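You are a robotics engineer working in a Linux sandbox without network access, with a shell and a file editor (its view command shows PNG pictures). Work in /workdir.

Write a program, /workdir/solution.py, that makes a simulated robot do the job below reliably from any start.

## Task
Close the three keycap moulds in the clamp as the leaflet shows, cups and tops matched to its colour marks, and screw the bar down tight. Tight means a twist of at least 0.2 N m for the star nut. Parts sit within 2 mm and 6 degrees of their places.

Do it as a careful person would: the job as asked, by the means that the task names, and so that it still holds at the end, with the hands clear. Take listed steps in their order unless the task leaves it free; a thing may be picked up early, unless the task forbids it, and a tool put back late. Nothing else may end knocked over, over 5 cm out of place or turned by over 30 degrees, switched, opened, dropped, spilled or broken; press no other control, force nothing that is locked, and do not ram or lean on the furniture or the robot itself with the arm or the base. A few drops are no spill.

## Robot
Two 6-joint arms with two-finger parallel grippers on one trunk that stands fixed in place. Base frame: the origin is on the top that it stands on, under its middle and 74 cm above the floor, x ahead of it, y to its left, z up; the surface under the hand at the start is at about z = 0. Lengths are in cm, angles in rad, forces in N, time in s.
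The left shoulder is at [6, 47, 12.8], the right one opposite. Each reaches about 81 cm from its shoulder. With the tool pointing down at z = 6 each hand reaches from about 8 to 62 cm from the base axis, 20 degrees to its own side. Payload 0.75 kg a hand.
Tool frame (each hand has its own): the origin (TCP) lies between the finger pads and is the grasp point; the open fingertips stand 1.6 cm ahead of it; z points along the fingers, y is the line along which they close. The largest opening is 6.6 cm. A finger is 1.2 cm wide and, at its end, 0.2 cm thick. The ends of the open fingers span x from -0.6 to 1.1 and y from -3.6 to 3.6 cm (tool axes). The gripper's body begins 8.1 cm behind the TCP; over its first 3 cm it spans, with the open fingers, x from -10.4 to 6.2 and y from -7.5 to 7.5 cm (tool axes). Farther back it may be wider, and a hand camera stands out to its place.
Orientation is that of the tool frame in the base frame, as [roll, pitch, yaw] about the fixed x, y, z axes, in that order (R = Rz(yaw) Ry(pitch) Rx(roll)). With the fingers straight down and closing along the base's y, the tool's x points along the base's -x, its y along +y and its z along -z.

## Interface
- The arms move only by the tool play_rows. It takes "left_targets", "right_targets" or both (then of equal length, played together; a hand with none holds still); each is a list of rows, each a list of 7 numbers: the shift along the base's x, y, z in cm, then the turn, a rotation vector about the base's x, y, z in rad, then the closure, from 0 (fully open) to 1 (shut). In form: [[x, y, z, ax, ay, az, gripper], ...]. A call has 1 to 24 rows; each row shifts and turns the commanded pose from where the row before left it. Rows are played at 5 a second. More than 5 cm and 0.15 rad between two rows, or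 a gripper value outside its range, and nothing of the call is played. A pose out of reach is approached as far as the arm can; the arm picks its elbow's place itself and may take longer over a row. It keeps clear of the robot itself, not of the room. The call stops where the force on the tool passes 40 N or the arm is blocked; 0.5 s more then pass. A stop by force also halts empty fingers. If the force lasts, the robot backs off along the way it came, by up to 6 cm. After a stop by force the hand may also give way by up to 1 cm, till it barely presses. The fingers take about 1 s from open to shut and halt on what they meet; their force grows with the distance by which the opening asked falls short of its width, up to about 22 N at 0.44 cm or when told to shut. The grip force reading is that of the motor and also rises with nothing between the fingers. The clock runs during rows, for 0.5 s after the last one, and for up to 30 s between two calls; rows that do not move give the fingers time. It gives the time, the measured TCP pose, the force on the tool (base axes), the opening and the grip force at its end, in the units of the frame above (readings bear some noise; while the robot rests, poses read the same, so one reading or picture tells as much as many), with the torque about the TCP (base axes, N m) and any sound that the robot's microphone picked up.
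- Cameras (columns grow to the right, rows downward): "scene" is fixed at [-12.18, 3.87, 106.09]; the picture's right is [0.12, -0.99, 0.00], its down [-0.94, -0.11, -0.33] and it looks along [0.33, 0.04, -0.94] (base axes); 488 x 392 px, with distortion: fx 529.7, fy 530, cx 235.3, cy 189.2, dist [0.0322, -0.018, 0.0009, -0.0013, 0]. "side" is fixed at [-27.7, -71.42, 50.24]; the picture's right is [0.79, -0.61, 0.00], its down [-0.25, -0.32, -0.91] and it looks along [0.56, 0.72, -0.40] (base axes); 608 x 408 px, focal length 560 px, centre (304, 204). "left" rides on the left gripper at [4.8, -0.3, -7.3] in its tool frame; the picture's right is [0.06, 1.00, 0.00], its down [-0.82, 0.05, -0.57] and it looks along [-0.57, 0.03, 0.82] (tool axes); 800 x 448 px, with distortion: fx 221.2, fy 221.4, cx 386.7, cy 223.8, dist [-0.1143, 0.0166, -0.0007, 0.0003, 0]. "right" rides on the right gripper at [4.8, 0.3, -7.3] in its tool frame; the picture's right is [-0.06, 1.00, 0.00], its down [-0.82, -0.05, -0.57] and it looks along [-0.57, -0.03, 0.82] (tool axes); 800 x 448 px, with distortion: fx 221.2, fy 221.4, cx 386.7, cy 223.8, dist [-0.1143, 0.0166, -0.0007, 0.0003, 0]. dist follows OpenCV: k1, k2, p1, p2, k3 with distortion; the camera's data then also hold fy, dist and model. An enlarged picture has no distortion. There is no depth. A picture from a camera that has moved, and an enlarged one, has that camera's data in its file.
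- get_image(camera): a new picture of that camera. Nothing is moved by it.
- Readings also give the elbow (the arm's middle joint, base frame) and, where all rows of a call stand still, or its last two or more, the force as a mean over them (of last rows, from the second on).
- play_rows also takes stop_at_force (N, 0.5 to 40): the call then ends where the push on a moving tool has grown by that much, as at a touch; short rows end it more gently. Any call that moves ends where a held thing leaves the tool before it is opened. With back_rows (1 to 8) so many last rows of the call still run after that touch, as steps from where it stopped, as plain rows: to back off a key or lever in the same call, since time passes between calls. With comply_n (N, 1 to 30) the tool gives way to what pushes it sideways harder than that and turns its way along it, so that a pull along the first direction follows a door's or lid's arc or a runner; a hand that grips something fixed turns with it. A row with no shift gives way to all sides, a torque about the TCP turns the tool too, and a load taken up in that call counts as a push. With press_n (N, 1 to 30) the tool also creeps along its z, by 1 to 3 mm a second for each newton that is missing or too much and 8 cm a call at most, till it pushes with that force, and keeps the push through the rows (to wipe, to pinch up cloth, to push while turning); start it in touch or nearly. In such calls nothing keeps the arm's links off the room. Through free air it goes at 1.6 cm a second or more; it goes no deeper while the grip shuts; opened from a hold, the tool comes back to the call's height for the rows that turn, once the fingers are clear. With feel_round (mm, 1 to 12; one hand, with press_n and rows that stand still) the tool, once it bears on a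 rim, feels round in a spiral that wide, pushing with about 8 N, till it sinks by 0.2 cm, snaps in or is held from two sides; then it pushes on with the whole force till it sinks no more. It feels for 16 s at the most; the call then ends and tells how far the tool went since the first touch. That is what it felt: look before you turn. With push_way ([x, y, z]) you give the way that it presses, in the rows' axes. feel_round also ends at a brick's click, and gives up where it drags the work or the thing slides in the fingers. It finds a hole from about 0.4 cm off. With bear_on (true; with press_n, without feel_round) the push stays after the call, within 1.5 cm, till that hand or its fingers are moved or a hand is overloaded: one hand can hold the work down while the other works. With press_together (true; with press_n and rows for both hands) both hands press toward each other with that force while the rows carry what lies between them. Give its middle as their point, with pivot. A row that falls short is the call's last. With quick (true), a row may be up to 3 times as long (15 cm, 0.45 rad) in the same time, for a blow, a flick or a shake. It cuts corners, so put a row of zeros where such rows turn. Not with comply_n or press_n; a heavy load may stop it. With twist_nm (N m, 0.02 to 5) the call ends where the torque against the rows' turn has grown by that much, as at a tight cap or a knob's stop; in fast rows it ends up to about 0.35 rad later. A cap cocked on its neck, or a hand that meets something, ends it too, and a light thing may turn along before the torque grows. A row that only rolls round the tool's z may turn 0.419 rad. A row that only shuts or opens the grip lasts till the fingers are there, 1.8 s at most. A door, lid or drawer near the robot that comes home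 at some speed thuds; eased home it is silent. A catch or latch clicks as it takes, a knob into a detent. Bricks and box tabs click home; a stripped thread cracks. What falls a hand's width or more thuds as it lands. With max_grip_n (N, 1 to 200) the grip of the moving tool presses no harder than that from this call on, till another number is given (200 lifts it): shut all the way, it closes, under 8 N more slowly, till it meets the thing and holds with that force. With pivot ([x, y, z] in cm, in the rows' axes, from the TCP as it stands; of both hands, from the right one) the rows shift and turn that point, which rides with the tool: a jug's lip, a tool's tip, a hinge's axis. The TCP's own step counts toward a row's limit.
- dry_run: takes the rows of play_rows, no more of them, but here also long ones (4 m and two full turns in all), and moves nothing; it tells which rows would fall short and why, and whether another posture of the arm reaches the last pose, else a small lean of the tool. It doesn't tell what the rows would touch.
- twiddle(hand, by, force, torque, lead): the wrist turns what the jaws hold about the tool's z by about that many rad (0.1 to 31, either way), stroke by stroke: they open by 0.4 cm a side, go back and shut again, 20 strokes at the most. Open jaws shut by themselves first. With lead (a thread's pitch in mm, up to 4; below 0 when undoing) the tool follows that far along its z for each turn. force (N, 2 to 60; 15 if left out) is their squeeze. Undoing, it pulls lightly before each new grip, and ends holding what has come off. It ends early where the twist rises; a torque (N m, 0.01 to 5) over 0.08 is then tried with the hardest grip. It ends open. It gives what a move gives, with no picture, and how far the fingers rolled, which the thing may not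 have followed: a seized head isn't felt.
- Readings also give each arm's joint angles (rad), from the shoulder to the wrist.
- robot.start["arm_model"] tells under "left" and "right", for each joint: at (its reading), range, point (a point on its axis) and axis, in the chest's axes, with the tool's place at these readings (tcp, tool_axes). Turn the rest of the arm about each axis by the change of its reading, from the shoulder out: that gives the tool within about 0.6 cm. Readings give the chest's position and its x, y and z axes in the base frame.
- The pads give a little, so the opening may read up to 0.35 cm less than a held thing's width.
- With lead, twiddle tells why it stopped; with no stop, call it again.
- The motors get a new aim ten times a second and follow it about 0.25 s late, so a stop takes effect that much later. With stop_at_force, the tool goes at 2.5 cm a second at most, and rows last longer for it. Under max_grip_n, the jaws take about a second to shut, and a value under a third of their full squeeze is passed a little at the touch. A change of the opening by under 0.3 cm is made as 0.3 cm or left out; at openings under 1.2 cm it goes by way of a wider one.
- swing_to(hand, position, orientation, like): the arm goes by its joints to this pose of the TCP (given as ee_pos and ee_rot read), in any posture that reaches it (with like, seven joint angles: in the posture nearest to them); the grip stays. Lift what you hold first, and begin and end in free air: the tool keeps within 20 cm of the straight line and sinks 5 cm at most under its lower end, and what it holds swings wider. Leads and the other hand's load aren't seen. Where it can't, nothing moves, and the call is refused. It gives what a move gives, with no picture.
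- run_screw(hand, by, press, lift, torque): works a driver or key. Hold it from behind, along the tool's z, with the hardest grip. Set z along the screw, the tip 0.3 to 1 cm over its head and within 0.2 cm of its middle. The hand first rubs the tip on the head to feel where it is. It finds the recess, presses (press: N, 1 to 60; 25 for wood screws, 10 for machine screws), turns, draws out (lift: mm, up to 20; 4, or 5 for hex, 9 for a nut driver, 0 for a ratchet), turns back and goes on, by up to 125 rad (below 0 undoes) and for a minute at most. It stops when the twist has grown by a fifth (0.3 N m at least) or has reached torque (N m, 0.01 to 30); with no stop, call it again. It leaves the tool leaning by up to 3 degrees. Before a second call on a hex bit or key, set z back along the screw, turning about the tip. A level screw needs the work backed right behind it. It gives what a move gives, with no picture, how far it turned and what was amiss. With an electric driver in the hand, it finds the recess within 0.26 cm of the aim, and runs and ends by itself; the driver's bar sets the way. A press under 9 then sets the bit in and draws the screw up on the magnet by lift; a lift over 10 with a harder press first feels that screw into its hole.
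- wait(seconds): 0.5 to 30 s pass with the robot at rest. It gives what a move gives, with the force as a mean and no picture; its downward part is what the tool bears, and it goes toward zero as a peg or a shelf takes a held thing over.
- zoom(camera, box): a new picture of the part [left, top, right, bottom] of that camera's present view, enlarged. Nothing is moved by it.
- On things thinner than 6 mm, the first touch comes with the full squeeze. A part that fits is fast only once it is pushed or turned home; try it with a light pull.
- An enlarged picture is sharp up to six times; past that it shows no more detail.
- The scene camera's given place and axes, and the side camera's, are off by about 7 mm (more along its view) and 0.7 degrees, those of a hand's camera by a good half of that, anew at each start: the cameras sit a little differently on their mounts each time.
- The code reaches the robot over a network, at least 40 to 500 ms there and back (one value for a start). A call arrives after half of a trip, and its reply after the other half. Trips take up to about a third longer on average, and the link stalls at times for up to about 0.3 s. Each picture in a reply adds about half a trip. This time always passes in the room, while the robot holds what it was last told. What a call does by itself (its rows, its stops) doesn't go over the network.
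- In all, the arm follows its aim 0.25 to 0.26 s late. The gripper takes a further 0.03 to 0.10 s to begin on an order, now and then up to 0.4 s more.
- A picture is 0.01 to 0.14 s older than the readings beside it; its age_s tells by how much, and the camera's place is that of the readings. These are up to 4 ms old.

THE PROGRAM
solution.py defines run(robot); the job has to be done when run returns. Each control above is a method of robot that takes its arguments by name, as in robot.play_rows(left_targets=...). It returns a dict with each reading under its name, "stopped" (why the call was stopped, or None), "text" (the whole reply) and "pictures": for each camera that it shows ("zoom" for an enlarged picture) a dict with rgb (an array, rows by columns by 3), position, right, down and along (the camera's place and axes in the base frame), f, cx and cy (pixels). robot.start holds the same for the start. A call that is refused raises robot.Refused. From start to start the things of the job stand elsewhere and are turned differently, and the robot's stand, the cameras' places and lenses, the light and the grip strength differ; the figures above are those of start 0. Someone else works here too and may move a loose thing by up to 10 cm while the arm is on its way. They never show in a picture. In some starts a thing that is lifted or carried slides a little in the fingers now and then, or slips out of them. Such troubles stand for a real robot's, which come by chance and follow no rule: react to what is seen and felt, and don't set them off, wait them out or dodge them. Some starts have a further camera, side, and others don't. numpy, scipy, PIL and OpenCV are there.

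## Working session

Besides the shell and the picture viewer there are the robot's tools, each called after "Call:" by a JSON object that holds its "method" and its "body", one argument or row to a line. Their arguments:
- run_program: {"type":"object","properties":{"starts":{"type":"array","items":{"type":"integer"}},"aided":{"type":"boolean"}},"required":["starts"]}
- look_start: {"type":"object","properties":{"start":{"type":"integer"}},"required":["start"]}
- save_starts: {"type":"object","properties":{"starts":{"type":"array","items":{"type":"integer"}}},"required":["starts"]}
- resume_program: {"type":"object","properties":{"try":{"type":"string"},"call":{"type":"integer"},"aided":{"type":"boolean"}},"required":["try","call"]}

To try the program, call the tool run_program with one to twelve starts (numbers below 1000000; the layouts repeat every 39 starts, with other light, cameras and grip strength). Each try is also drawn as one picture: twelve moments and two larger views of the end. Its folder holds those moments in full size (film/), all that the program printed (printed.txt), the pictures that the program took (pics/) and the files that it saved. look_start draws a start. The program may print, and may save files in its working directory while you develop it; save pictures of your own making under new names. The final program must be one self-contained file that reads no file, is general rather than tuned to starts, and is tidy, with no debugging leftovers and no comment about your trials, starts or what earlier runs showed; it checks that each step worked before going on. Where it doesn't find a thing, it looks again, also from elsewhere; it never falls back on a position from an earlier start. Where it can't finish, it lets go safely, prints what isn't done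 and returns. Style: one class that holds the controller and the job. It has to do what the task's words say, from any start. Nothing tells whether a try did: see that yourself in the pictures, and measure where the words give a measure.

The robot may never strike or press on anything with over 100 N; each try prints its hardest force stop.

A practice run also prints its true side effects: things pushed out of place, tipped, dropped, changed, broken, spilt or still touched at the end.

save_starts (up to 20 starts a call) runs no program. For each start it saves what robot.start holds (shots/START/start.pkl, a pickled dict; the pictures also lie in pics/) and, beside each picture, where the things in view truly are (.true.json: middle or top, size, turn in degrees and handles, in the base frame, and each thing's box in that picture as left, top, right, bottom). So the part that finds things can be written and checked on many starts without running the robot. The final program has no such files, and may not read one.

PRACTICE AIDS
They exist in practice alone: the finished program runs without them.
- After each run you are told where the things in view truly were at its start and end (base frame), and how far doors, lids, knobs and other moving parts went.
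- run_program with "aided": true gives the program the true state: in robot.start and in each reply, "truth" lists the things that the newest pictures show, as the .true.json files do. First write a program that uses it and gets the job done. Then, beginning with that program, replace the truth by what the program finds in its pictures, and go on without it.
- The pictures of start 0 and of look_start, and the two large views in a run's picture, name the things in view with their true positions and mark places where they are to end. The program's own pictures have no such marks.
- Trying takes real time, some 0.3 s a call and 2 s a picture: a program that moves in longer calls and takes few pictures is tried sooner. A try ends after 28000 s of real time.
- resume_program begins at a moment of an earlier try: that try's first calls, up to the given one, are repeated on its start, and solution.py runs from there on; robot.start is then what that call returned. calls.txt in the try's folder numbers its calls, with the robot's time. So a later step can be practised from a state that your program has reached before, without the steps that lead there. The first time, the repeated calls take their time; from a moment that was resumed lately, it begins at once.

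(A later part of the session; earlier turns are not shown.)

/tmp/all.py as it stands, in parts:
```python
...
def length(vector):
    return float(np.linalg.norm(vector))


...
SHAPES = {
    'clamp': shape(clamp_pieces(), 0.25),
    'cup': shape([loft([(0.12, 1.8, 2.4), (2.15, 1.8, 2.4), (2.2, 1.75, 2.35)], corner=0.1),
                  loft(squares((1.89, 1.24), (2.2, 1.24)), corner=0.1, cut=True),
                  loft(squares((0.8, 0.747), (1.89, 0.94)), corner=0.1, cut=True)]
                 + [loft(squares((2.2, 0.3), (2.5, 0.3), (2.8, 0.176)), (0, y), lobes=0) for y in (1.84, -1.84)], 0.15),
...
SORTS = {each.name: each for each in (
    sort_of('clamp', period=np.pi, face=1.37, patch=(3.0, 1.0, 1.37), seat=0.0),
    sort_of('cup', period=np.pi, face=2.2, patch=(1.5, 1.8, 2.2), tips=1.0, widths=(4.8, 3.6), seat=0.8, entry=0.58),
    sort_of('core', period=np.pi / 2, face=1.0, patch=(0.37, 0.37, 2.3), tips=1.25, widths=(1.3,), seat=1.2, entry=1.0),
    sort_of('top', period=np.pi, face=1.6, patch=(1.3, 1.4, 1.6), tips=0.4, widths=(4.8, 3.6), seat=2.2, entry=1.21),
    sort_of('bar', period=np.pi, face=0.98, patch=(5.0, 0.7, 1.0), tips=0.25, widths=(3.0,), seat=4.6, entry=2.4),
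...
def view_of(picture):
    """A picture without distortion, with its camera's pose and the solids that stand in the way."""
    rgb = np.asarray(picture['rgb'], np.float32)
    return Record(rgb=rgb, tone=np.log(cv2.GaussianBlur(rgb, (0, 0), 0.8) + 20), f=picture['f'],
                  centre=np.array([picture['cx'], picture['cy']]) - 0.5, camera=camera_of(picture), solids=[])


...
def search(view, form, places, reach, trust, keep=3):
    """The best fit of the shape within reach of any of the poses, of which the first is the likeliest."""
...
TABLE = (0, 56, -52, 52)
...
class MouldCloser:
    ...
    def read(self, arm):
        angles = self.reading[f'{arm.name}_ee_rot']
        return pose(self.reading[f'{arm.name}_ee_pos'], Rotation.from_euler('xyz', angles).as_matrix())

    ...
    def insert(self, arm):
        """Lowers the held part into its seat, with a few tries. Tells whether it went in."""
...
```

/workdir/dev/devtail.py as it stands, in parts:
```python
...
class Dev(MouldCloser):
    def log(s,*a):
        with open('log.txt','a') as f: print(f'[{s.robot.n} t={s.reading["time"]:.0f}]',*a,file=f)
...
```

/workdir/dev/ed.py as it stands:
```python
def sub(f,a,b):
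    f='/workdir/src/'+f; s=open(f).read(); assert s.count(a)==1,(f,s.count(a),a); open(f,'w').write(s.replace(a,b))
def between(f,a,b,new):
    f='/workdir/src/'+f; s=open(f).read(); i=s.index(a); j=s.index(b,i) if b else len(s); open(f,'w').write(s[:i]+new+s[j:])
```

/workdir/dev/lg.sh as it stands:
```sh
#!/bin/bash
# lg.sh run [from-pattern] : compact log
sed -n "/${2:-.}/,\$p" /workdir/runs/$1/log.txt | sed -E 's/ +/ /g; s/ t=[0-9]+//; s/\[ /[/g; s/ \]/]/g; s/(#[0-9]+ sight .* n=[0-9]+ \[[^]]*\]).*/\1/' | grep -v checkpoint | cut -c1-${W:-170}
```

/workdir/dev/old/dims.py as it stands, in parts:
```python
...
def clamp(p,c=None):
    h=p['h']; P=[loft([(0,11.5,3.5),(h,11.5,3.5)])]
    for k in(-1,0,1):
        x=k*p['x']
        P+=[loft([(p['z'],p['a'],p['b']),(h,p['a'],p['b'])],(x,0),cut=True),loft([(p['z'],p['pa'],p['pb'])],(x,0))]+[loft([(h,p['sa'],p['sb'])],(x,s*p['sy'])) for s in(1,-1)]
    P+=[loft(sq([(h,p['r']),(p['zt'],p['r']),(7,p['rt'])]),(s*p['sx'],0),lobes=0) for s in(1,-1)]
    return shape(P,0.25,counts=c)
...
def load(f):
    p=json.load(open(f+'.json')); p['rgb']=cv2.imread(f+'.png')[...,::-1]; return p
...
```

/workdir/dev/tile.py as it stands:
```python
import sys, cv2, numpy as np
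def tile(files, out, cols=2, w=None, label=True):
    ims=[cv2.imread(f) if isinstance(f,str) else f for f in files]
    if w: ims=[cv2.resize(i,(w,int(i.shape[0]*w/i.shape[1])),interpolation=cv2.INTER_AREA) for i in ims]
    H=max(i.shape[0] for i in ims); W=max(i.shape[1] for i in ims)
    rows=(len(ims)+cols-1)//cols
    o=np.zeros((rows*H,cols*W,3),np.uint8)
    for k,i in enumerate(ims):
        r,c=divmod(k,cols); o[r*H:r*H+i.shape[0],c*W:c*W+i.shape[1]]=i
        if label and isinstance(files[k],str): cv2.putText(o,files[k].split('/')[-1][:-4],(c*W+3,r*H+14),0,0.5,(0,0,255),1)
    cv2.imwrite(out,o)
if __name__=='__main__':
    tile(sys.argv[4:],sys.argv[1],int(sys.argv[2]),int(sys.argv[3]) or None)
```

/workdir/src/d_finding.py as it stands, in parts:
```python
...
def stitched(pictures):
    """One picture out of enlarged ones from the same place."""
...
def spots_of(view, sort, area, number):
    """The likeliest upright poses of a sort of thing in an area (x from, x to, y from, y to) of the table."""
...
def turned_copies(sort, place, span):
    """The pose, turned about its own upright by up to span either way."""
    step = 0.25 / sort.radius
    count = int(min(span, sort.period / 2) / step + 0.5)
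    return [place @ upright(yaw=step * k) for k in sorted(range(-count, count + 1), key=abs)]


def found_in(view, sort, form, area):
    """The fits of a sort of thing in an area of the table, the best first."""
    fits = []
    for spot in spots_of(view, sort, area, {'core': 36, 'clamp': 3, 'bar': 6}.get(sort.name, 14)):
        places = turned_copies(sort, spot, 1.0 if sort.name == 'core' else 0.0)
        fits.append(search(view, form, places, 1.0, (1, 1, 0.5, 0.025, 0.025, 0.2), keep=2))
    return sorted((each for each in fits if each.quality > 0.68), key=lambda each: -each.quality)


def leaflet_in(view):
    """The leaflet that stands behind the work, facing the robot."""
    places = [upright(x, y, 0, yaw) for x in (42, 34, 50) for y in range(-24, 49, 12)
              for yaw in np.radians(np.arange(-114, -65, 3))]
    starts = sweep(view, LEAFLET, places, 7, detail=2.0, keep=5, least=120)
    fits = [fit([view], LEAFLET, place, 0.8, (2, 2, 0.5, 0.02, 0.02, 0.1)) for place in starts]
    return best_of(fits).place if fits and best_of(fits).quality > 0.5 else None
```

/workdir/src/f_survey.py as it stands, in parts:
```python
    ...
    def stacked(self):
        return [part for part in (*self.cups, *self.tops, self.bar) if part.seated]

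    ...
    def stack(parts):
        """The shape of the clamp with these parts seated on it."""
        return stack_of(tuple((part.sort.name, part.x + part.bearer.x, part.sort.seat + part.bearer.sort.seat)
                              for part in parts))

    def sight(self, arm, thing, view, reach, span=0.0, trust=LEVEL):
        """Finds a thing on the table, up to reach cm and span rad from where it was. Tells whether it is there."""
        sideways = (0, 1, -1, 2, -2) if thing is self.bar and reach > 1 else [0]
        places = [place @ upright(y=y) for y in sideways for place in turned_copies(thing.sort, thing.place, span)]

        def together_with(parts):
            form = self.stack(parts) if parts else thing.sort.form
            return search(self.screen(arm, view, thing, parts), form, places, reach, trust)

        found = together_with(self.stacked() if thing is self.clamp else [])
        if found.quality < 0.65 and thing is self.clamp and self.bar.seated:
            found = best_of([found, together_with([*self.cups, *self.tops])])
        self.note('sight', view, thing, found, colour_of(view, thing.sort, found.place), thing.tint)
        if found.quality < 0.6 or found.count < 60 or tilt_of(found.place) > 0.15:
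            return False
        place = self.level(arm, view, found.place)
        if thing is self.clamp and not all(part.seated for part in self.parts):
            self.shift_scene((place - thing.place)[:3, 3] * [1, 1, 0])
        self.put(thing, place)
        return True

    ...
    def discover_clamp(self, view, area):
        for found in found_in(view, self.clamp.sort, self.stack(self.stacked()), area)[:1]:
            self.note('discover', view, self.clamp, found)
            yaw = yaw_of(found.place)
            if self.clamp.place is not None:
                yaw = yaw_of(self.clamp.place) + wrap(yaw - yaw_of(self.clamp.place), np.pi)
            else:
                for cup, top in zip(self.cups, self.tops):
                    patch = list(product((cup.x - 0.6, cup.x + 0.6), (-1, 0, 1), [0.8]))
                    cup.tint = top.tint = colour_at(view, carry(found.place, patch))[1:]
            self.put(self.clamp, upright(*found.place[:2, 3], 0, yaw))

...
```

Call:
{"method": "run_program", "body": {
  "starts": [104,107,115,138,77,78,79,80,81,82,83,84]
}}

```text
start 104: the program ran to its end; ended at 1515 s after 1205 calls; force stops 0; side effects: none; picture: runs/060_start104/film.png
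truly, at the start (base frame, cm): mould clamp middle [24.9, 9.7, 3.5], turned -85.0 degrees; mould cup middle [13.3, 34.9, 1.4], turned -23.0 degrees; mould cup middle [13.7, 10.9, 1.4], turned 114.0 degrees; mould cup middle [42.3, -0.5, 1.4], turned 5.0 degrees; stem core middle [26.0, 34.7, 1.2], turned 119.0 degrees; stem core middle [6.6, 13.3, 1.2], turned -1.0 degrees; stem core middle [9.2, 4.0, 1.2], turned 9.0 degrees; mould top middle [14.1, -5.8, 0.8], turned -122.0 degrees; mould top middle [12.4, -12.2, 0.8], turned -90.0 degrees; mould top middle [30.3, -8.2, 0.8], turned 136.0 degrees; pressure bar middle [34.1, 19.6, 0.5], turned -87.0 degrees; star nut middle [3.4, 21.8, 0.7], turned 53.0 degrees; star nut middle [32.6, -21.0, 0.7], turned 81.0 degrees; mould leaflet middle [48.6, 25.6, 13.3], turned -88.0 degrees; green t-shirt middle [69.6, -20.0, 0.2], its own corners (two of the hem, then the upper outer ends) [[87.9, -6.5, 0.2], [87.8, -33.4, 0.5], [60.9, -40.9, 0.3], [60.9, 0.9, 0.3]], the middle of its top edge [53.6, -20.0, 0.2], 100% lying open
truly, at the end (base frame, cm): mould clamp middle [24.5, 9.9, 3.5], turned -88.0 degrees; mould cup middle [24.5, 9.8, 2.2], turned -88.0 degrees; mould cup middle [24.8, 3.8, 2.2], turned 93.0 degrees; mould cup middle [24.2, 15.8, 2.2], turned -88.0 degrees; stem core middle [24.5, 9.9, 3.1], turned 92.0 degrees; stem core middle [24.2, 15.8, 3.1], turned -88.0 degrees; mould top middle [24.7, 3.9, 3.8], turned -87.0 degrees; mould top middle [24.2, 15.8, 3.8], turned 92.0 degrees; mould top middle [24.5, 9.9, 3.8], turned 92.0 degrees; pressure bar middle [24.5, 9.9, 5.1], turned -88.0 degrees; star nut middle [24.1, 20.1, 6.2], turned -11.0 degrees; star nut middle [25.0, -0.3, 6.3], turned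 20.0 degrees; pad switch middle [19.8, 55.1, 0.8], turned -94.0 degrees; pad switch middle [24.6, 59.9, 0.8], turned -92.0 degrees; pad switch middle [19.8, 59.9, 0.8], turned -86.0 degrees; pad keycap middle [29.4, 55.1, 0.6], turned -88.0 degrees
The moulds are closed and both nuts are tight.

start 107: the program ran to its end; ended at 1668 s after 1290 calls; force stops 0; side effects: none; picture: runs/060_start107/film.png
truly, at the start (base frame, cm): mould clamp middle [26.7, -11.1, 3.5], turned -91.0 degrees; mould cup middle [4.7, -18.3, 1.4], turned 64.0 degrees; mould cup middle [14.1, 14.3, 1.4], turned -29.0 degrees; mould cup middle [23.1, 9.1, 1.4], turned -104.0 degrees; stem core middle [41.8, -25.5, 1.2], turned -69.0 degrees; stem core middle [36.5, -26.7, 1.2], turned 96.0 degrees; stem core middle [17.0, -6.3, 1.2], turned -68.0 degrees; mould top middle [37.1, -37.6, 0.8], turned 25.0 degrees; mould top middle [16.5, -30.3, 0.8], turned 3.0 degrees; mould top middle [10.2, -8.6, 0.8], turned 113.0 degrees; pressure bar middle [34.0, -10.3, 0.5], turned -91.0 degrees; star nut middle [8.2, 6.7, 0.7], turned -155.0 degrees; star nut middle [18.1, -20.4, 0.7], turned -35.0 degrees; mould leaflet middle [48.5, 4.3, 13.3], turned -89.0 degrees; pad keycap middle [29.4, 35.1, 0.6], turned -88.0 degrees; volume knob middle [34.2, 35.1, 0.8], turned -90.0 degrees
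truly, at the end (base frame, cm): mould clamp middle [25.6, -10.7, 3.5], turned -91.0 degrees; mould cup middle [25.5, -10.8, 2.2], turned 89.0 degrees; mould cup middle [25.5, -16.7, 2.2], turned 89.0 degrees; mould cup middle [25.7, -4.8, 2.2], turned 89.0 degrees; stem core middle [25.5, -16.7, 3.1], turned -91.0 degrees; stem core middle [25.5, -10.7, 3.1], turned 179.0 degrees; stem core middle [25.7, -4.8, 3.1], turned -91.0 degrees; mould top middle [25.5, -16.7, 3.8], turned 89.0 degrees; mould top middle [25.6, -4.8, 3.8], turned 89.0 degrees; mould top middle [25.5, -10.7, 3.8], turned -91.0 degrees; pressure bar middle [25.5, -10.7, 5.1], turned -91.0 degrees; star nut middle [25.7, -0.5, 6.2], turned 155.0 degrees; star nut middle [25.4, -20.9, 6.3], turned -139.0 degrees; thumb nut middle [19.8, 59.0, 0.5], turned -90.0 degrees; pad switch middle [19.8, 49.5, 0.8], turned -96.0 degrees; pad switch middle [24.6, 49.5, 0.8], turned -89.0 degrees
Trying again: the top is not where it was.
The moulds are closed and both nuts are tight.

start 115: the program ran to its end; ended at 1711 s after 1295 calls; force stops 0; side effects: none; picture: runs/060_start115/film.png
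truly, at the start (base frame, cm): mould clamp middle [22.9, -1.2, 3.5], turned -98.0 degrees; mould cup middle [6.9, 17.4, 1.4], turned 29.0 degrees; mould cup middle [28.4, 32.4, 1.4], turned -168.0 degrees; mould cup middle [25.5, 18.1, 1.4], turned -72.0 degrees; stem core middle [11.6, -7.8, 1.2], turned -104.0 degrees; stem core middle [10.8, -33.4, 1.2], turned 9.0 degrees; stem core middle [32.9, 16.1, 1.2], turned 99.0 degrees; mould top middle [21.3, -19.1, 0.8], turned 141.0 degrees; mould top middle [40.6, -20.8, 0.8], turned -176.0 degrees; mould top middle [11.4, 1.1, 0.8], turned 94.0 degrees; pressure bar middle [33.6, 1.1, 0.5], turned -96.0 degrees; star nut middle [18.2, 17.9, 0.7], turned -36.0 degrees; star nut middle [10.7, -27.9, 0.7], turned -49.0 degrees; mould leaflet middle [53.5, 15.6, 13.3], turned -93.0 degrees; volume knob middle [34.2, 45.1, 0.8], turned -90.0 degrees; pad keycap middle [29.4, 45.1, 0.6], turned -88.0 degrees
truly, at the end (base frame, cm): mould clamp middle [22.1, -0.8, 3.5], turned -98.0 degrees; mould cup middle [22.1, -0.8, 2.2], turned 82.0 degrees; mould cup middle [21.2, -6.7, 2.2], turned -98.0 degrees; mould cup middle [23.0, 5.1, 2.2], turned -98.0 degrees; stem core middle [21.3, -6.8, 3.1], turned -8.0 degrees; stem core middle [23.0, 5.1, 3.1], turned -98.0 degrees; stem core middle [22.1, -0.8, 3.1], turned 82.0 degrees; mould top middle [21.3, -6.8, 3.8], turned 82.0 degrees; mould top middle [23.0, 5.1, 3.8], turned -98.0 degrees; mould top middle [22.1, -0.8, 3.8], turned 82.0 degrees; pressure bar middle [22.1, -0.9, 5.1], turned -98.0 degrees; star nut middle [23.5, 9.3, 6.2], turned -97.0 degrees; star nut middle [20.6, -10.9, 6.2], turned -98.0 degrees; pad switch middle [19.8, 54.7, 0.8], turned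 -91.0 degrees; pad switch middle [24.6, 54.7, 0.8], turned -84.0 degrees; pad switch middle [19.8, 59.5, 0.8], turned -96.0 degrees
Trying again: the bar is not where it was.
The moulds are closed and both nuts are tight.

start 138: the program ran to its end; ended at 1626 s after 1300 calls; force stops 0; side effects: none; picture: runs/060_start138/film.png
truly, at the start (base frame, cm): mould clamp middle [26.6, 3.7, 3.5], turned -90.0 degrees; mould cup middle [31.4, 38.0, 1.4], turned -138.0 degrees; mould cup middle [8.1, 17.4, 1.4], turned -177.0 degrees; mould cup middle [25.7, 27.3, 1.4], turned 71.0 degrees; stem core middle [19.2, 10.3, 1.2], turned -97.0 degrees; stem core middle [18.3, 1.9, 1.2], turned -68.0 degrees; stem core middle [9.0, 7.9, 1.2], turned -152.0 degrees; mould top middle [32.0, -27.1, 0.8], turned 7.0 degrees; mould top middle [14.3, -31.8, 0.8], turned 94.0 degrees; mould top middle [22.3, -13.7, 0.8], turned 69.0 degrees; pressure bar middle [33.5, 0.0, 0.5], turned -90.0 degrees; star nut middle [15.5, 15.0, 0.7], turned 69.0 degrees; star nut middle [39.5, -12.7, 0.7], turned -104.0 degrees; mould leaflet middle [48.4, 18.2, 13.3], turned -93.0 degrees; volume knob middle [34.2, 45.1, 0.8], turned -90.0 degrees; pad keycap middle [29.4, 45.1, 0.6], turned -88.0 degrees
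truly, at the end (base frame, cm): mould clamp middle [24.7, 3.7, 3.5], turned -97.0 degrees; mould cup middle [24.7, 3.7, 2.2], turned -97.0 degrees; mould cup middle [24.0, -2.3, 2.2], turned 83.0 degrees; mould cup middle [25.4, 9.7, 2.2], turned 83.0 degrees; stem core middle [25.5, 9.6, 3.1], turned -97.0 degrees; stem core middle [23.9, -2.3, 3.1], turned -97.0 degrees; stem core middle [24.7, 3.6, 3.1], turned 83.0 degrees; mould top middle [23.9, -2.3, 3.8], turned 83.0 degrees; mould top middle [25.4, 9.6, 3.8], turned -97.0 degrees; mould top middle [24.7, 3.6, 3.8], turned -97.0 degrees; pressure bar middle [24.8, 3.6, 5.1], turned -97.0 degrees; star nut middle [25.9, 13.8, 6.2], turned 24.0 degrees; star nut middle [23.5, -6.5, 6.2], turned 48.0 degrees; pad switch middle [19.8, 54.7, 0.8], turned -91.0 degrees; pad switch middle [24.6, 54.7, 0.8], turned -84.0 degrees; pad switch middle [19.8, 59.5, 0.8], turned -96.0 degrees
Trying again: the core is not where it was.
The moulds are closed and both nuts are tight.

start 77: the program ran to its end; ended at 1462 s after 1248 calls; force stops 0; side effects: none; picture: runs/060_start77/film.png
truly, at the start (base frame, cm): mould clamp middle [25.0, -1.1, 3.5], turned -89.0 degrees; mould cup middle [9.3, 8.3, 1.4], turned 146.0 degrees; mould cup middle [23.5, 16.7, 1.4], turned 55.0 degrees; mould cup middle [25.9, 24.1, 1.4], turned 60.0 degrees; stem core middle [14.5, 24.7, 1.2], turned 180.0 degrees; stem core middle [17.2, -14.6, 1.2], turned -8.0 degrees; stem core middle [35.1, 17.7, 1.2], turned 54.0 degrees; mould top middle [26.4, -24.6, 0.8], turned 125.0 degrees; mould top middle [14.8, -4.8, 0.8], turned -150.0 degrees; mould top middle [38.1, -21.4, 0.8], turned -167.0 degrees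; pressure bar middle [33.1, -4.3, 0.5], turned -91.0 degrees; star nut middle [35.9, 36.9, 0.7], turned 104.0 degrees; star nut middle [31.5, -31.5, 0.7], turned -167.0 degrees; mould leaflet middle [51.7, 16.4, 13.3], turned -82.0 degrees; volume knob middle [34.2, 45.1, 0.8], turned -90.0 degrees; pad keycap middle [29.4, 45.1, 0.6], turned -88.0 degrees
truly, at the end (base frame, cm): mould clamp middle [24.0, -0.7, 3.5], turned -90.0 degrees; mould cup middle [23.9, -0.7, 2.2], turned 90.0 degrees; mould cup middle [24.0, -6.7, 2.2], turned -90.0 degrees; mould cup middle [24.0, 5.3, 2.2], turned 90.0 degrees; stem core middle [23.9, -0.7, 3.1], turned 180.0 degrees; stem core middle [24.0, -6.7, 3.1], turned 0.0 degrees; stem core middle [24.0, 5.3, 3.1], turned 90.0 degrees; mould top middle [24.0, -6.6, 3.8], turned 90.0 degrees; mould top middle [24.0, 5.3, 3.8], turned -90.0 degrees; mould top middle [23.9, -0.7, 3.8], turned -90.0 degrees; pressure bar middle [23.9, -0.6, 5.1], turned -90.0 degrees; star nut middle [24.0, 9.5, 6.2], turned 23.0 degrees; star nut middle [23.9, -10.9, 6.4], turned -31.0 degrees; pad switch middle [19.8, 54.7, 0.8], turned -91.0 degrees; pad switch middle [24.6, 54.7, 0.8], turned -84.0 degrees; pad switch middle [19.8, 59.5, 0.8], turned -96.0 degrees
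Trying again: the clamp is not where it was.
Giving up: neither hand has room to turn a nut.
Not done: a nut is not known to be tight; a nut is not known to be tight.

start 78: the program ran to its end; ended at 1656 s after 1123 calls; force stops 0; side effects: none; picture: runs/060_start78/film.png
truly, at the start (base frame, cm): mould clamp middle [22.4, 1.2, 3.5], turned -83.0 degrees; mould cup middle [14.8, 19.9, 1.4], turned 65.0 degrees; mould cup middle [25.2, 21.3, 1.4], turned 45.0 degrees; mould cup middle [30.6, 34.8, 1.4], turned 29.0 degrees; stem core middle [8.3, -0.5, 1.2], turned 116.0 degrees; stem core middle [6.0, 11.1, 1.2], turned 49.0 degrees; stem core middle [13.5, -16.3, 1.2], turned 112.0 degrees; mould top middle [13.9, -25.1, 0.8], turned -84.0 degrees; mould top middle [39.2, -17.3, 0.8], turned -39.0 degrees; mould top middle [23.4, -16.9, 0.8], turned -98.0 degrees; pressure bar middle [32.6, 6.7, 0.5], turned -92.0 degrees; star nut middle [12.1, 8.0, 0.7], turned 99.0 degrees; star nut middle [43.6, -30.4, 0.7], turned -6.0 degrees; mould leaflet middle [47.8, 20.0, 13.3], turned -94.0 degrees; green t-shirt middle [69.7, -30.0, 0.2], its own corners (two of the hem, then the upper outer ends) [[87.9, -16.5, 0.2], [87.9, -43.4, 0.5], [60.9, -50.9, 0.3], [60.9, -9.1, 0.3]], the middle of its top edge [53.6, -30.0, 0.2], 100% lying open; volume knob middle [34.2, 45.1, 0.8], turned -90.0 degrees
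truly, at the end (base frame, cm): mould clamp middle [21.7, 1.8, 3.5], turned -85.0 degrees; mould cup middle [21.7, 1.8, 2.2], turned 95.0 degrees; mould cup middle [22.2, -4.1, 2.2], turned 95.0 degrees; mould cup middle [21.2, 7.8, 2.2], turned 94.0 degrees; stem core middle [22.2, -4.2, 3.1], turned -85.0 degrees; stem core middle [21.7, 1.8, 3.1], turned 95.0 degrees; mould top middle [22.2, -4.2, 3.8], turned -85.0 degrees; mould top middle [21.3, 7.8, 3.8], turned -86.0 degrees; mould top middle [21.7, 1.8, 3.8], turned -85.0 degrees; pressure bar middle [21.7, 1.8, 5.1], turned -85.0 degrees; star nut middle [20.8, 12.0, 6.2], turned 36.0 degrees; star nut middle [22.5, -8.3, 6.2], turned -40.0 degrees; pad switch middle [19.8, 54.7, 0.8], turned -91.0 degrees; pad switch middle [24.6, 54.7, 0.8], turned -84.0 degrees; pad switch middle [19.8, 59.5, 0.8], turned -96.0 degrees; pad switch middle [24.6, 59.5, 0.8], turned -89.0 degrees
The moulds are closed and both nuts are tight.

start 79: the program ran to its end; ended at 1733 s after 1295 calls; force stops 0; side effects: none; picture: runs/060_start79/film.png
truly, at the start (base frame, cm): mould clamp middle [25.3, 5.0, 3.5], turned 80.0 degrees; mould cup middle [28.5, 32.1, 1.4], turned -115.0 degrees; mould cup middle [22.4, 21.5, 1.4], turned -33.0 degrees; mould cup middle [5.6, 18.3, 1.4], turned 83.0 degrees; stem core middle [16.1, 5.8, 1.2], turned -175.0 degrees; stem core middle [6.9, 7.3, 1.2], turned 120.0 degrees; stem core middle [10.8, 12.3, 1.2], turned 80.0 degrees; mould top middle [48.0, -18.8, 0.8], turned -24.0 degrees; mould top middle [18.0, -20.9, 0.8], turned -163.0 degrees; mould top middle [37.3, -8.8, 0.8], turned -136.0 degrees; pressure bar middle [35.1, 14.0, 0.5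], turned -97.0 degrees; star nut middle [21.2, 27.6, 0.7], turned -91.0 degrees; star nut middle [9.2, -4.2, 0.7], turned -92.0 degrees; mould leaflet middle [50.4, 32.3, 13.3], turned -90.0 degrees; green t-shirt middle [69.6, -20.0, 0.2], its own corners (two of the hem, then the upper outer ends) [[87.9, -6.5, 0.2], [87.8, -33.4, 0.5], [60.9, -40.9, 0.3], [60.9, 0.9, 0.3]], the middle of its top edge [53.6, -20.0, 0.2], 100% lying open
truly, at the end (base frame, cm): mould clamp middle [24.5, 5.1, 3.5], turned 79.0 degrees; mould cup middle [24.5, 5.1, 2.2], turned -101.0 degrees; mould cup middle [25.7, 11.0, 2.2], turned -101.0 degrees; mould cup middle [23.4, -0.8, 2.2], turned 79.0 degrees; stem core middle [23.4, -0.9, 3.1], turned 169.0 degrees; stem core middle [25.6, 10.9, 3.1], turned -11.0 degrees; stem core middle [24.5, 5.0, 3.1], turned 79.0 degrees; mould top middle [25.7, 10.9, 3.8], turned 79.0 degrees; mould top middle [23.4, -0.9, 3.8], turned -101.0 degrees; mould top middle [24.6, 5.0, 3.8], turned -101.0 degrees; pressure bar middle [24.5, 5.0, 5.1], turned -101.0 degrees; star nut middle [26.4, 15.1, 6.3], turned -161.0 degrees; star nut middle [22.6, -4.9, 6.2], turned -101.0 degrees; pad switch middle [19.8, 55.1, 0.8], turned -94.0 degrees; pad switch middle [24.6, 59.9, 0.8], turned -92.0 degrees; pad switch middle [19.8, 59.9, 0.8], turned -86.0 degrees
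Trying again: the core is not where it was.
The moulds are closed and both nuts are tight.

start 80: the program ran to its end; ended at 1536 s after 1140 calls; force stops 0; side effects: none; picture: runs/060_start80/film.png
truly, at the start (base frame, cm): mould clamp middle [25.0, 0.0, 3.5], turned -90.0 degrees; mould cup middle [16.7, 2.7, 1.4], turned 105.0 degrees; mould cup middle [26.9, 16.7, 1.4], turned -115.0 degrees; mould cup middle [34.5, 13.7, 1.4], turned 100.0 degrees; stem core middle [22.8, 33.4, 1.2], turned -81.0 degrees; stem core middle [28.3, -25.0, 1.2], turned -143.0 degrees; stem core middle [8.6, -12.5, 1.2], turned 39.0 degrees; mould top middle [17.4, -20.1, 0.8], turned -114.0 degrees; mould top middle [8.8, -3.4, 0.8], turned -171.0 degrees; mould top middle [17.6, 13.3, 0.8], turned 2.0 degrees; pressure bar middle [35.0, -7.0, 0.5], turned 88.0 degrees; star nut middle [31.7, 32.0, 0.7], turned 106.0 degrees; star nut middle [21.2, -26.9, 0.7], turned 98.0 degrees; mould leaflet middle [50.5, 15.6, 13.3], turned -84.0 degrees; volume knob middle [34.2, 45.1, 0.8], turned -90.0 degrees; pad keycap middle [29.4, 45.1, 0.6], turned -88.0 degrees
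truly, at the end (base frame, cm): mould clamp middle [24.4, 0.3, 3.5], turned -91.0 degrees; mould cup middle [24.4, 0.2, 2.2], turned 89.0 degrees; mould cup middle [24.3, -5.7, 2.2], turned 89.0 degrees; mould cup middle [24.5, 6.2, 2.2], turned 89.0 degrees; stem core middle [24.4, 6.3, 3.1], turned -91.0 degrees; stem core middle [24.3, -5.7, 3.1], turned -91.0 degrees; stem core middle [24.4, 0.3, 3.1], turned 89.0 degrees; mould top middle [24.3, -5.7, 3.8], turned -91.0 degrees; mould top middle [24.4, 6.3, 3.8], turned 89.0 degrees; mould top middle [24.4, 0.3, 3.8], turned -91.0 degrees; pressure bar middle [24.4, 0.4, 5.1], turned 89.0 degrees; star nut middle [24.5, 10.5, 6.2], turned 26.0 degrees; star nut middle [24.2, -9.9, 6.3], turned 22.0 degrees; pad switch middle [19.8, 54.7, 0.8], turned -91.0 degrees; pad switch middle [24.6, 54.7, 0.8], turned -84.0 degrees; pad switch middle [19.8, 59.5, 0.8], turned -96.0 degrees
The moulds are closed and both nuts are tight.

start 81: the program ran to its end; ended at 1806 s after 1173 calls; force stops 0; side effects: none; picture: runs/060_start81/film.png
truly, at the start (base frame, cm): mould clamp middle [26.1, -3.3, 3.5], turned -90.0 degrees; mould cup middle [15.8, 10.2, 1.4], turned -31.0 degrees; mould cup middle [24.7, 33.3, 1.4], turned 80.0 degrees; mould cup middle [19.8, 19.4, 1.4], turned -176.0 degrees; stem core middle [7.1, -7.8, 1.2], turned -99.0 degrees; stem core middle [9.6, 11.8, 1.2], turned 26.0 degrees; stem core middle [31.9, 20.6, 1.2], turned 84.0 degrees; mould top middle [16.3, -8.8, 0.8], turned -178.0 degrees; mould top middle [43.2, -22.2, 0.8], turned -18.0 degrees; mould top middle [32.1, -19.7, 0.8], turned 21.0 degrees; pressure bar middle [34.6, -3.6, 0.5], turned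 -93.0 degrees; star nut middle [31.7, 12.3, 0.7], turned 161.0 degrees; star nut middle [12.3, -18.0, 0.7], turned 162.0 degrees; mould leaflet middle [49.4, 13.6, 13.3], turned -94.0 degrees; volume knob middle [34.2, 45.1, 0.8], turned -90.0 degrees; pad keycap middle [29.4, 45.1, 0.6], turned -88.0 degrees
truly, at the end (base frame, cm): mould clamp middle [25.1, -3.0, 3.5], turned -90.0 degrees; mould cup middle [25.1, -3.0, 2.2], turned -90.0 degrees; mould cup middle [25.1, -9.0, 2.2], turned 90.0 degrees; mould cup middle [25.1, 3.1, 2.2], turned 90.0 degrees; stem core middle [25.1, -9.0, 3.1], turned -90.0 degrees; stem core middle [25.0, -3.0, 3.1], turned -180.0 degrees; stem core middle [25.2, 3.0, 3.1], turned 90.0 degrees; mould top middle [25.1, -9.0, 3.8], turned -90.0 degrees; mould top middle [25.2, 3.0, 3.8], turned -90.0 degrees; mould top middle [25.0, -3.0, 3.8], turned 90.0 degrees; pressure bar middle [25.2, -3.1, 5.1], turned -90.0 degrees; star nut middle [25.1, 7.2, 6.2], turned 151.0 degrees; star nut middle [25.1, -13.2, 6.2], turned 101.0 degrees; pad switch middle [24.6, 54.7, 0.8], turned -84.0 degrees; pad switch middle [19.8, 54.7, 0.8], turned -91.0 degrees; pad switch middle [24.6, 59.5, 0.8], turned -89.0 degrees
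The moulds are closed and both nuts are tight.

start 82: the program ran to its end; ended at 1416 s after 1037 calls; force stops 0; side effects: none; picture: runs/060_start82/film.png
truly, at the start (base frame, cm): mould clamp middle [25.9, -0.5, 3.5], turned -93.0 degrees; mould cup middle [11.2, 5.9, 1.4], turned 109.0 degrees; mould cup middle [16.4, 23.6, 1.4], turned -130.0 degrees; mould cup middle [24.7, 30.8, 1.4], turned 21.0 degrees; stem core middle [18.3, -10.7, 1.2], turned 143.0 degrees; stem core middle [23.2, 20.6, 1.2], turned -27.0 degrees; stem core middle [17.6, 15.4, 1.2], turned -152.0 degrees; mould top middle [24.7, -39.7, 0.8], turned -123.0 degrees; mould top middle [12.7, -24.5, 0.8], turned -50.0 degrees; mould top middle [32.7, -22.4, 0.8], turned -11.0 degrees; pressure bar middle [33.9, -1.8, 0.5], turned -94.0 degrees; star nut middle [9.7, 17.2, 0.7], turned -39.0 degrees; star nut middle [20.7, -24.7, 0.7], turned -29.0 degrees; mould leaflet middle [48.2, 19.9, 13.3], turned -89.0 degrees; volume knob middle [34.2, 45.1, 0.8], turned -90.0 degrees; pad keycap middle [29.4, 45.1, 0.6], turned -88.0 degrees
truly, at the end (base frame, cm): mould clamp middle [25.3, -0.4, 3.5], turned -94.0 degrees; mould cup middle [25.3, -0.4, 2.2], turned 86.0 degrees; mould cup middle [24.9, -6.3, 2.2], turned 86.0 degrees; mould cup middle [25.7, 5.6, 2.2], turned -94.0 degrees; stem core middle [24.9, -6.4, 3.1], turned 176.0 degrees; stem core middle [25.3, -0.4, 3.1], turned -94.0 degrees; stem core middle [25.7, 5.6, 3.1], turned 176.0 degrees; mould top middle [24.9, -6.4, 3.8], turned -94.0 degrees; mould top middle [25.8, 5.6, 3.8], turned 86.0 degrees; mould top middle [25.3, -0.4, 3.8], turned 86.0 degrees; pressure bar middle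 [25.3, -0.5, 5.1], turned -94.0 degrees; star nut middle [26.0, 9.8, 6.2], turned -105.0 degrees; star nut middle [24.5, -10.6, 6.2], turned -35.0 degrees; pad switch middle [24.6, 54.7, 0.8], turned -84.0 degrees; pad switch middle [19.8, 54.7, 0.8], turned -91.0 degrees; pad switch middle [24.6, 59.5, 0.8], turned -89.0 degrees
Trying again: the cup is not where it was.
Trying again: the fingers have not got round the nut.
The moulds are closed and both nuts are tight.

start 83: the program ran to its end; ended at 1521 s after 1237 calls; force stops 0; side effects: none; picture: runs/060_start83/film.png
truly, at the start (base frame, cm): mould clamp middle [25.0, 0.0, 3.5], turned -90.0 degrees; mould cup middle [7.6, 11.1, 1.4], turned 115.0 degrees; mould cup middle [14.6, 21.0, 1.4], turned -73.0 degrees; mould cup middle [30.4, 22.0, 1.4], turned -153.0 degrees; stem core middle [16.5, -11.2, 1.2], turned -147.0 degrees; stem core middle [21.9, 29.3, 1.2], turned -29.0 degrees; stem core middle [27.5, -15.3, 1.2], turned -119.0 degrees; mould top middle [27.7, -21.8, 0.8], turned 10.0 degrees; mould top middle [34.9, -20.3, 0.8], turned 14.0 degrees; mould top middle [13.3, -1.8, 0.8], turned 47.0 degrees; pressure bar middle [46.5, -20.0, 0.5], turned -89.0 degrees; star nut middle [13.9, 33.4, 0.7], turned -45.0 degrees; star nut middle [31.5, -5.1, 0.7], turned -177.0 degrees; mould leaflet middle [48.0, 20.9, 13.3], turned -93.0 degrees; volume knob middle [34.2, 45.1, 0.8], turned -90.0 degrees; pad keycap middle [29.4, 45.1, 0.6], turned -88.0 degrees
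truly, at the end (base frame, cm): mould clamp middle [24.1, -0.5, 3.5], turned -94.0 degrees; mould cup middle [24.0, -0.5, 2.2], turned -94.0 degrees; mould cup middle [23.6, -6.5, 2.2], turned 86.0 degrees; mould cup middle [24.5, 5.5, 2.2], turned -94.0 degrees; stem core middle [23.6, -6.4, 3.1], turned -94.0 degrees; stem core middle [24.4, 5.5, 3.1], turned -94.0 degrees; stem core middle [24.0, -0.5, 3.1], turned -94.0 degrees; mould top middle [23.6, -6.4, 3.8], turned 86.0 degrees; mould top middle [24.4, 5.5, 3.8], turned -94.0 degrees; mould top middle [24.0, -0.5, 3.8], turned 86.0 degrees; pressure bar middle [24.0, -0.4, 5.1], turned -94.0 degrees; star nut middle [24.8, 9.7, 6.2], turned -84.0 degrees; star nut middle [23.3, -10.7, 6.3], turned 84.0 degrees; pad switch middle [19.8, 54.7, 0.8], turned -91.0 degrees; pad switch middle [24.6, 54.7, 0.8], turned -84.0 degrees; pad switch middle [19.8, 59.5, 0.8], turned -96.0 degrees
The moulds are closed and both nuts are tight.

start 84: the program ran to its end; ended at 1517 s after 1133 calls; force stops 0; side effects: none; picture: runs/060_start84/film.png
truly, at the start (base frame, cm): mould clamp middle [22.7, 11.5, 3.5], turned -92.0 degrees; mould cup middle [8.1, 8.8, 1.4], turned -105.0 degrees; mould cup middle [7.2, 23.7, 1.4], turned -88.0 degrees; mould cup middle [25.2, 46.7, 1.4], turned -156.0 degrees; stem core middle [24.5, 32.8, 1.2], turned 44.0 degrees; stem core middle [15.5, -3.2, 1.2], turned -1.0 degrees; stem core middle [19.0, 27.3, 1.2], turned 31.0 degrees; mould top middle [40.2, -19.3, 0.8], turned 7.0 degrees; mould top middle [29.6, -25.7, 0.8], turned -24.0 degrees; mould top middle [39.7, -0.1, 0.8], turned 46.0 degrees; pressure bar middle [32.2, 3.1, 0.5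], turned -94.0 degrees; star nut middle [30.6, 30.4, 0.7], turned 97.0 degrees; star nut middle [24.3, -11.8, 0.7], turned 174.0 degrees; mould leaflet middle [47.4, 34.4, 13.3], turned -88.0 degrees; volume knob middle [34.2, 55.1, 0.8], turned -90.0 degrees; pad keycap middle [29.4, 55.1, 0.6], turned -88.0 degrees
truly, at the end (base frame, cm): mould clamp middle [22.4, 11.6, 3.5], turned -93.0 degrees; mould cup middle [22.5, 11.7, 2.2], turned 87.0 degrees; mould cup middle [22.2, 5.6, 2.2], turned -93.0 degrees; mould cup middle [22.7, 17.6, 2.2], turned 88.0 degrees; stem core middle [22.7, 17.6, 3.1], turned -2.0 degrees; stem core middle [22.2, 5.6, 3.1], turned -3.0 degrees; stem core middle [22.5, 11.6, 3.1], turned -3.0 degrees; mould top middle [22.2, 5.6, 3.8], turned 87.0 degrees; mould top middle [22.8, 17.6, 3.8], turned -92.0 degrees; mould top middle [22.5, 11.6, 3.8], turned 87.0 degrees; pressure bar middle [22.5, 11.5, 5.1], turned -93.0 degrees; star nut middle [22.9, 21.8, 6.2], turned 88.0 degrees; star nut middle [22.0, 1.4, 6.2], turned 150.0 degrees; pad switch middle [19.8, 55.1, 0.8], turned -94.0 degrees; pad switch middle [24.6, 59.9, 0.8], turned -92.0 degrees; pad switch middle [19.8, 59.9, 0.8], turned -86.0 degrees
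The moulds are closed and both nuts are tight.
```

```bash
cd /workdir; W=150 dev/lg.sh 060_start77 | tail -16; grep leaflet runs/060_start77/log.txt; grep STROKE runs/060_start77/log.txt | awk '{printf "%s(g%.2f w%.2f z%.2f %s%s) ", ($4>0?"+":"-"),$5,$7,$8,substr($9,1,1),substr($10,1,1)} END{print ""}'; ls runs/060_start77/ov | tail -8
```

```text
[1218] #480 sight clamp [24.1 -0.8 -0.04 0.01 0.02 90.61] q=0.81 n=540 [0.11 0.28 0.65 0.32 0.27 0.09]
[1218] #481 nut nut [23.98 9.23 5.49 0.09 0.07 -35.05] q=0.77 n=145 [0.46 0.38 0.72 0.95 0.97 1.51] REL [0.08 -0.14 -0.61 0.07 0.09 -0.]
[1218] firm 0.36 0.3351152201824203 2.62 [-1.5 -0.1 12. 0.37 0.2 0.4] -1.345710787009834
[1220] #482 sight clamp [24.08 -0.79 -0.05 0.35 0.15 90.62] q=0.72 n=806 [0.1 0.25 0.51 0.27 0.23 0.07]
[1220] #483 nut nut [23.96 9.25 5.49 0.06 -0.01 -34.87] q=0.76 n=164 [0.5 0.33 0.7 0.93 0.97 1.52] REL [0.05 -0.15 -0.61 0.06 0.01 -0.]
[1220] firm 0.16 -0.003219313163615803 2.7 [-2. -0.5 12.4 0.27 0.2 0.5] -1.4948863407303812
[1222] #484 sight clamp [24.07 -0.76 -0.15 1.15 -0.29 90.69] q=0.72 n=934 [0.09 0.21 0.27 0.15 0.16 0.06]
[1222] #485 nut nut [23.99 9.26 5.5 0.23 -0.04 -36.03] q=0.78 n=164 [0.46 0.25 0.6 0.88 0.89 1.24] REL [0.01 -0.06 -0.6 0.23 0.04 -0.]
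[1222] firm 0.16 0.021499007987604055 2.7 [-2.1 2.1 8.7 0.14 0.08 0.3] -1.663087547815035
[1225] STROKE 10.2 3.9767570437777615 0.3032429562222383 0.5 5.501290571772095 True False
[1225] SCREW right 2.6 -2.6
[1234] #486 sight clamp [23.58 -0.17 -0.07 -0.06 -0.03 91.47] q=0.59 n=469 [0.19 0.24 0.42 0.34 0.2 0.15]
[1234] MISHAP the clamp is not where it was
[1248] leaflet [43.45 15.45 0. 0. 0. -81.05]
[1248] #487 discover clamp [1.71 51.89 0.01 -0.04 0.03 94.91] q=0.88 n=4 [8.6 3.87 4.91 1.42 1.42 4.63]
[1248] END
[17 t=11] leaflet [ 42.45  16.06   0.     0.     0.   -81.08]
[1248 t=1461] leaflet [ 43.45  15.45   0.     0.     0.   -81.05]
-(g4.97 w0.00 z5.91 FF) -(g5.11 w0.00 z5.86 FF) -(g5.05 w0.00 z5.79 FF) -(g4.99 w0.00 z5.62 FF) +(g5.07 w0.00 z5.54 FF) -(g5.07 w0.00 z5.37 FF) +(g5.08 w0.00 z5.46 FF) +(g5.00 w0.00 z5.44 FF) +(g3.98 w0.50 z5.50 TF) 
481_nut_nut.jpg
482_sight_clamp.jpg
483_nut_nut.jpg
484_sight_clamp.jpg
485_nut_nut.jpg
486_sight_clamp.jpg
486_sight_clamp.pkl
487_discover_clamp.jpg
```

```bash
cd /workdir; python3 dev/tile.py /tmp/t.jpg 2 750 runs/060_start77/ov/486*.jpg runs/060_start77/ov/487*.jpg; python3 - <<'E'
import glob,re,numpy as np
Q=[];F=[];N=[]
for f in glob.glob('runs/060*/log.txt')+glob.glob('runs/059*/log.txt'):
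    on=False;first=False
    for l in open(f):
        if 'SCREW' in l: on=True; first=True
        if on and 'sight clamp' in l:
            (F if first else Q).append(float(re.search(r'q=(\S+)',l)[1])); first=False
        if on and 'nut nut' in l: N.append(float(re.search(r'q=(\S+)',l)[1]))
for v in (F,Q,N): print(len(v),np.percentile(v,[0,0.1,1,5,50]).round(2))
E
```

```text
237 [0.59 0.6  0.62 0.66 0.73]
2617 [0.59 0.62 0.65 0.67 0.75]
2852 [0.54 0.69 0.72 0.75 0.8 ]
```

View /tmp/t.jpg

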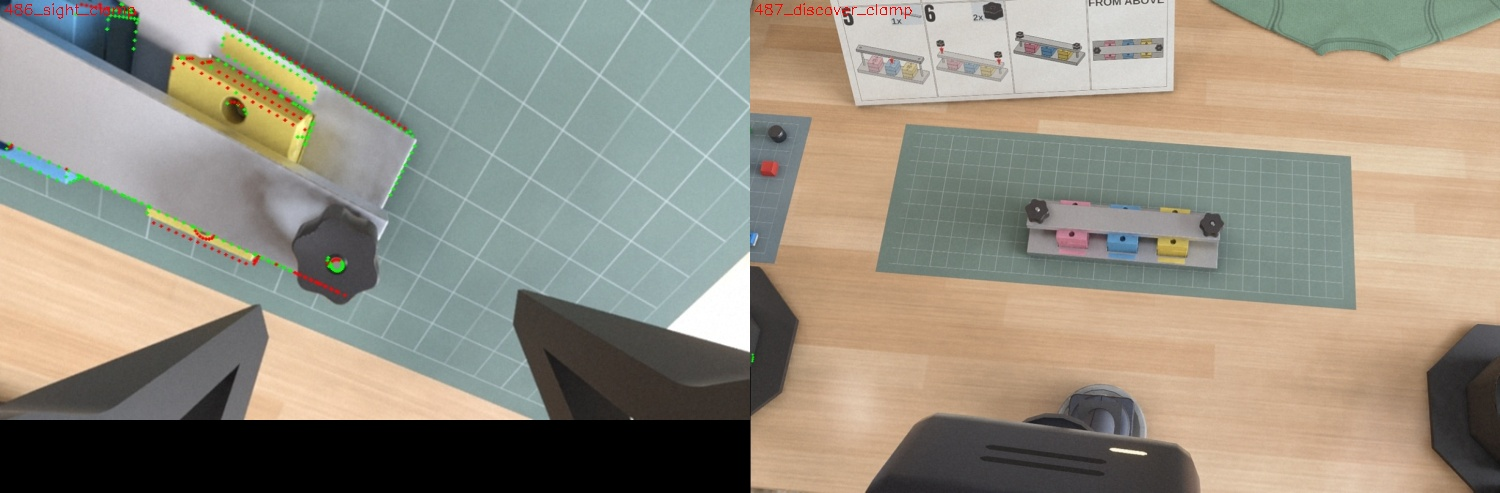

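```bash
cd /workdir; python3 - <<'E'
import sys; sys.path.insert(0,'dev')
from ed import *
between('d_finding.py','def found_in(','def leaflet_in','''def found_in(view, sort, form, area, least=0.68, guesses=()):
    """The fits of a sort of thing in an area of the table that have at least this quality, the best first."""
    fits = []
    for spot in [*guesses, *spots_of(view, sort, area, {'core': 36, 'clamp': 4, 'bar': 6}.get(sort.name, 14))]:
        places = turned_copies(sort, spot, {'core': 1.0, 'clamp': 0.05}.get(sort.name, 0.0))
        reach = 3.0 if sort.name == 'clamp' else 1.0
        fits.append(search(view, form, places, reach, (1, 1, 0.5, 0.025, 0.025, 0.2), keep=2))
    return sorted((each for each in fits if each.quality > least and each.count > len(form.edges) / 8),
                  key=lambda each: -each.quality)


''')
sub('f_survey.py','''        for found in found_in(view, self.clamp.sort, self.stack(self.stacked()), area)[:1]:
''','''        guesses = [] if self.clamp.place is None else [self.clamp.place]
        for found in found_in(view, self.clamp.sort, self.stack(self.stacked()), area, 0.56, guesses)[:1]:
''')
sub('f_survey.py',"        if found.quality < 0.6 or found.count < 60","        least = 0.52 if thing is self.clamp and self.bar.seated else 0.6\n        if found.quality < least or found.count < 60")
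E
cat > dev/t_disc2.py <<'E'
from t_plan import *
import glob,re
def surveys(r):
    pics=[]
    for p in sorted(glob.glob(f'/workdir/runs/{r}/pics/*zoom*.json'),key=lambda p:int(re.search(r'/(\d+)_[^/]*$',p)[1]))+[None]:
        j=json.load(open(p)) if p else None
        if j and j['position'][2]>80: j['rgb']=cv2.imread(p[:-5]+'.png')[...,::-1]; pics.append(j)
        elif pics: yield view_of(stitched(pics)); pics=[]
if __name__=='__main__':
  for r in sys.argv[1:]:
    r=r.split('/')[-1]; L=open(f'/workdir/runs/{r}/log.txt').read().split('\n'); n=0; ns=[]
    for l in L:
        n+='SEATED' in l
        if '] leaflet' in l: ns.append(n)
    st=pickle.load(open(f'/workdir/shots/0/start.pkl','rb')); out=[]; seen=set()
    for v,n in zip(surveys(r),ns):
        if n in seen or n in(1,2,7,8): continue
        seen.add(n); c=MouldCloser(types.SimpleNamespace(start=st))
        for p in c.parts[:n]: p.seated=True
        form=c.stack(c.stacked()); t=time.time(); F=found_in(v,SORTS['clamp'],form,TABLE,0.3)
        o=[f for f in F if length(f.place[:2,3]-F[0].place[:2,3])>1]
        out.append('%d:%s q=%.2f(%.2f) share=%.2f %.0fs'%(n,F[0].place[:2,3].round(),F[0].quality,o[0].quality if o else 0,F[0].count/len(form.edges),time.time()-t))
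        if n==0: out[-1]+=' min %.2f'%min(f.count/len(SHAPES[k].edges) for k in('cup','core','top','bar','nut') for f in found_in(v,SORTS[k],SHAPES[k],TABLE)[:1])
    print(r[4:],' | '.join(out),flush=True)
E
cd dev; (python3 t_disc2.py ../runs/060* > /tmp/p1 2>&1 & python3 t_disc2.py ../runs/059_start{70,99,114,68,65,76} > /tmp/p2 2>&1; wait); cat /tmp/p1 /tmp/p2
```

```text
start104 0:[24. 10.] q=0.78(0.31) share=0.88 3s min 0.48
start107 0:[ 24. -11.] q=0.71(0.31) share=0.96 3s min 0.48 | 6:[ 24. -11.] q=0.78(0.47) share=0.68 3s
start115 0:[22. -2.] q=0.82(0.00) share=0.87 3s min 0.48 | 9:[22. -2.] q=0.79(0.00) share=0.49 6s
start138 0:[27.  4.] q=0.72(0.42) share=0.96 3s min 0.49 | 3:[27.  4.] q=0.70(0.46) share=0.66 3s
start77 0:[25. -1.] q=0.75(0.53) share=0.96 2s min 0.58 | 12:[24. -0.] q=0.68(0.00) share=0.42 3s
start78 0:[23.  1.] q=0.85(0.37) share=0.88 3s min 0.54
start79 0:[24.  6.] q=0.75(0.42) share=0.96 2s min 0.51 | 4:[25.  6.] q=0.72(0.40) share=0.66 3s
start80 0:[24.  1.] q=0.72(0.00) share=0.96 2s min 0.58
start81 0:[26. -4.] q=0.78(0.40) share=0.88 3s min 0.51
start82 0:[27.  0.] q=0.74(0.00) share=0.96 3s min 0.58
start83 0:[27.  0.] q=0.78(0.51) share=0.79 2s min 0.51
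start84 0:[25. 13.] q=0.85(0.54) share=0.80 2s min 0.51
start70 0:[25. -4.] q=0.83(0.57) share=0.79 3s min 0.48 | 11:[25. -4.] q=0.81(0.41) share=0.41 5s
start99 0:[28.  4.] q=0.73(0.42) share=0.96 3s min 0.48 | 9:[28.  4.] q=0.78(0.31) share=0.56 6s
start114 0:[ 18. -23.] q=0.84(0.55) share=0.79 3s min 0.48 | 9:[ 18. -23.] q=0.87(0.59) share=0.49 6s
start68 0:[ 28. -12.] q=0.75(0.31) share=0.96 3s min 0.53 | 3:[ 28. -12.] q=0.77(0.35) share=0.71 3s | 5:[ 28. -12.] q=0.77(0.40) share=0.71 3s
start65 0:[24. 10.] q=0.86(0.60) share=0.79 3s min 0.48 | 3:[24. 10.] q=0.90(0.58) share=0.54 3s | 4:[24. 10.] q=0.90(0.31) share=0.54 3s
start76 0:[24. -1.] q=0.83(0.00) share=0.88 3s min 0.48 | 4:[24. -1.] q=0.87(0.59) share=0.56 3s
```

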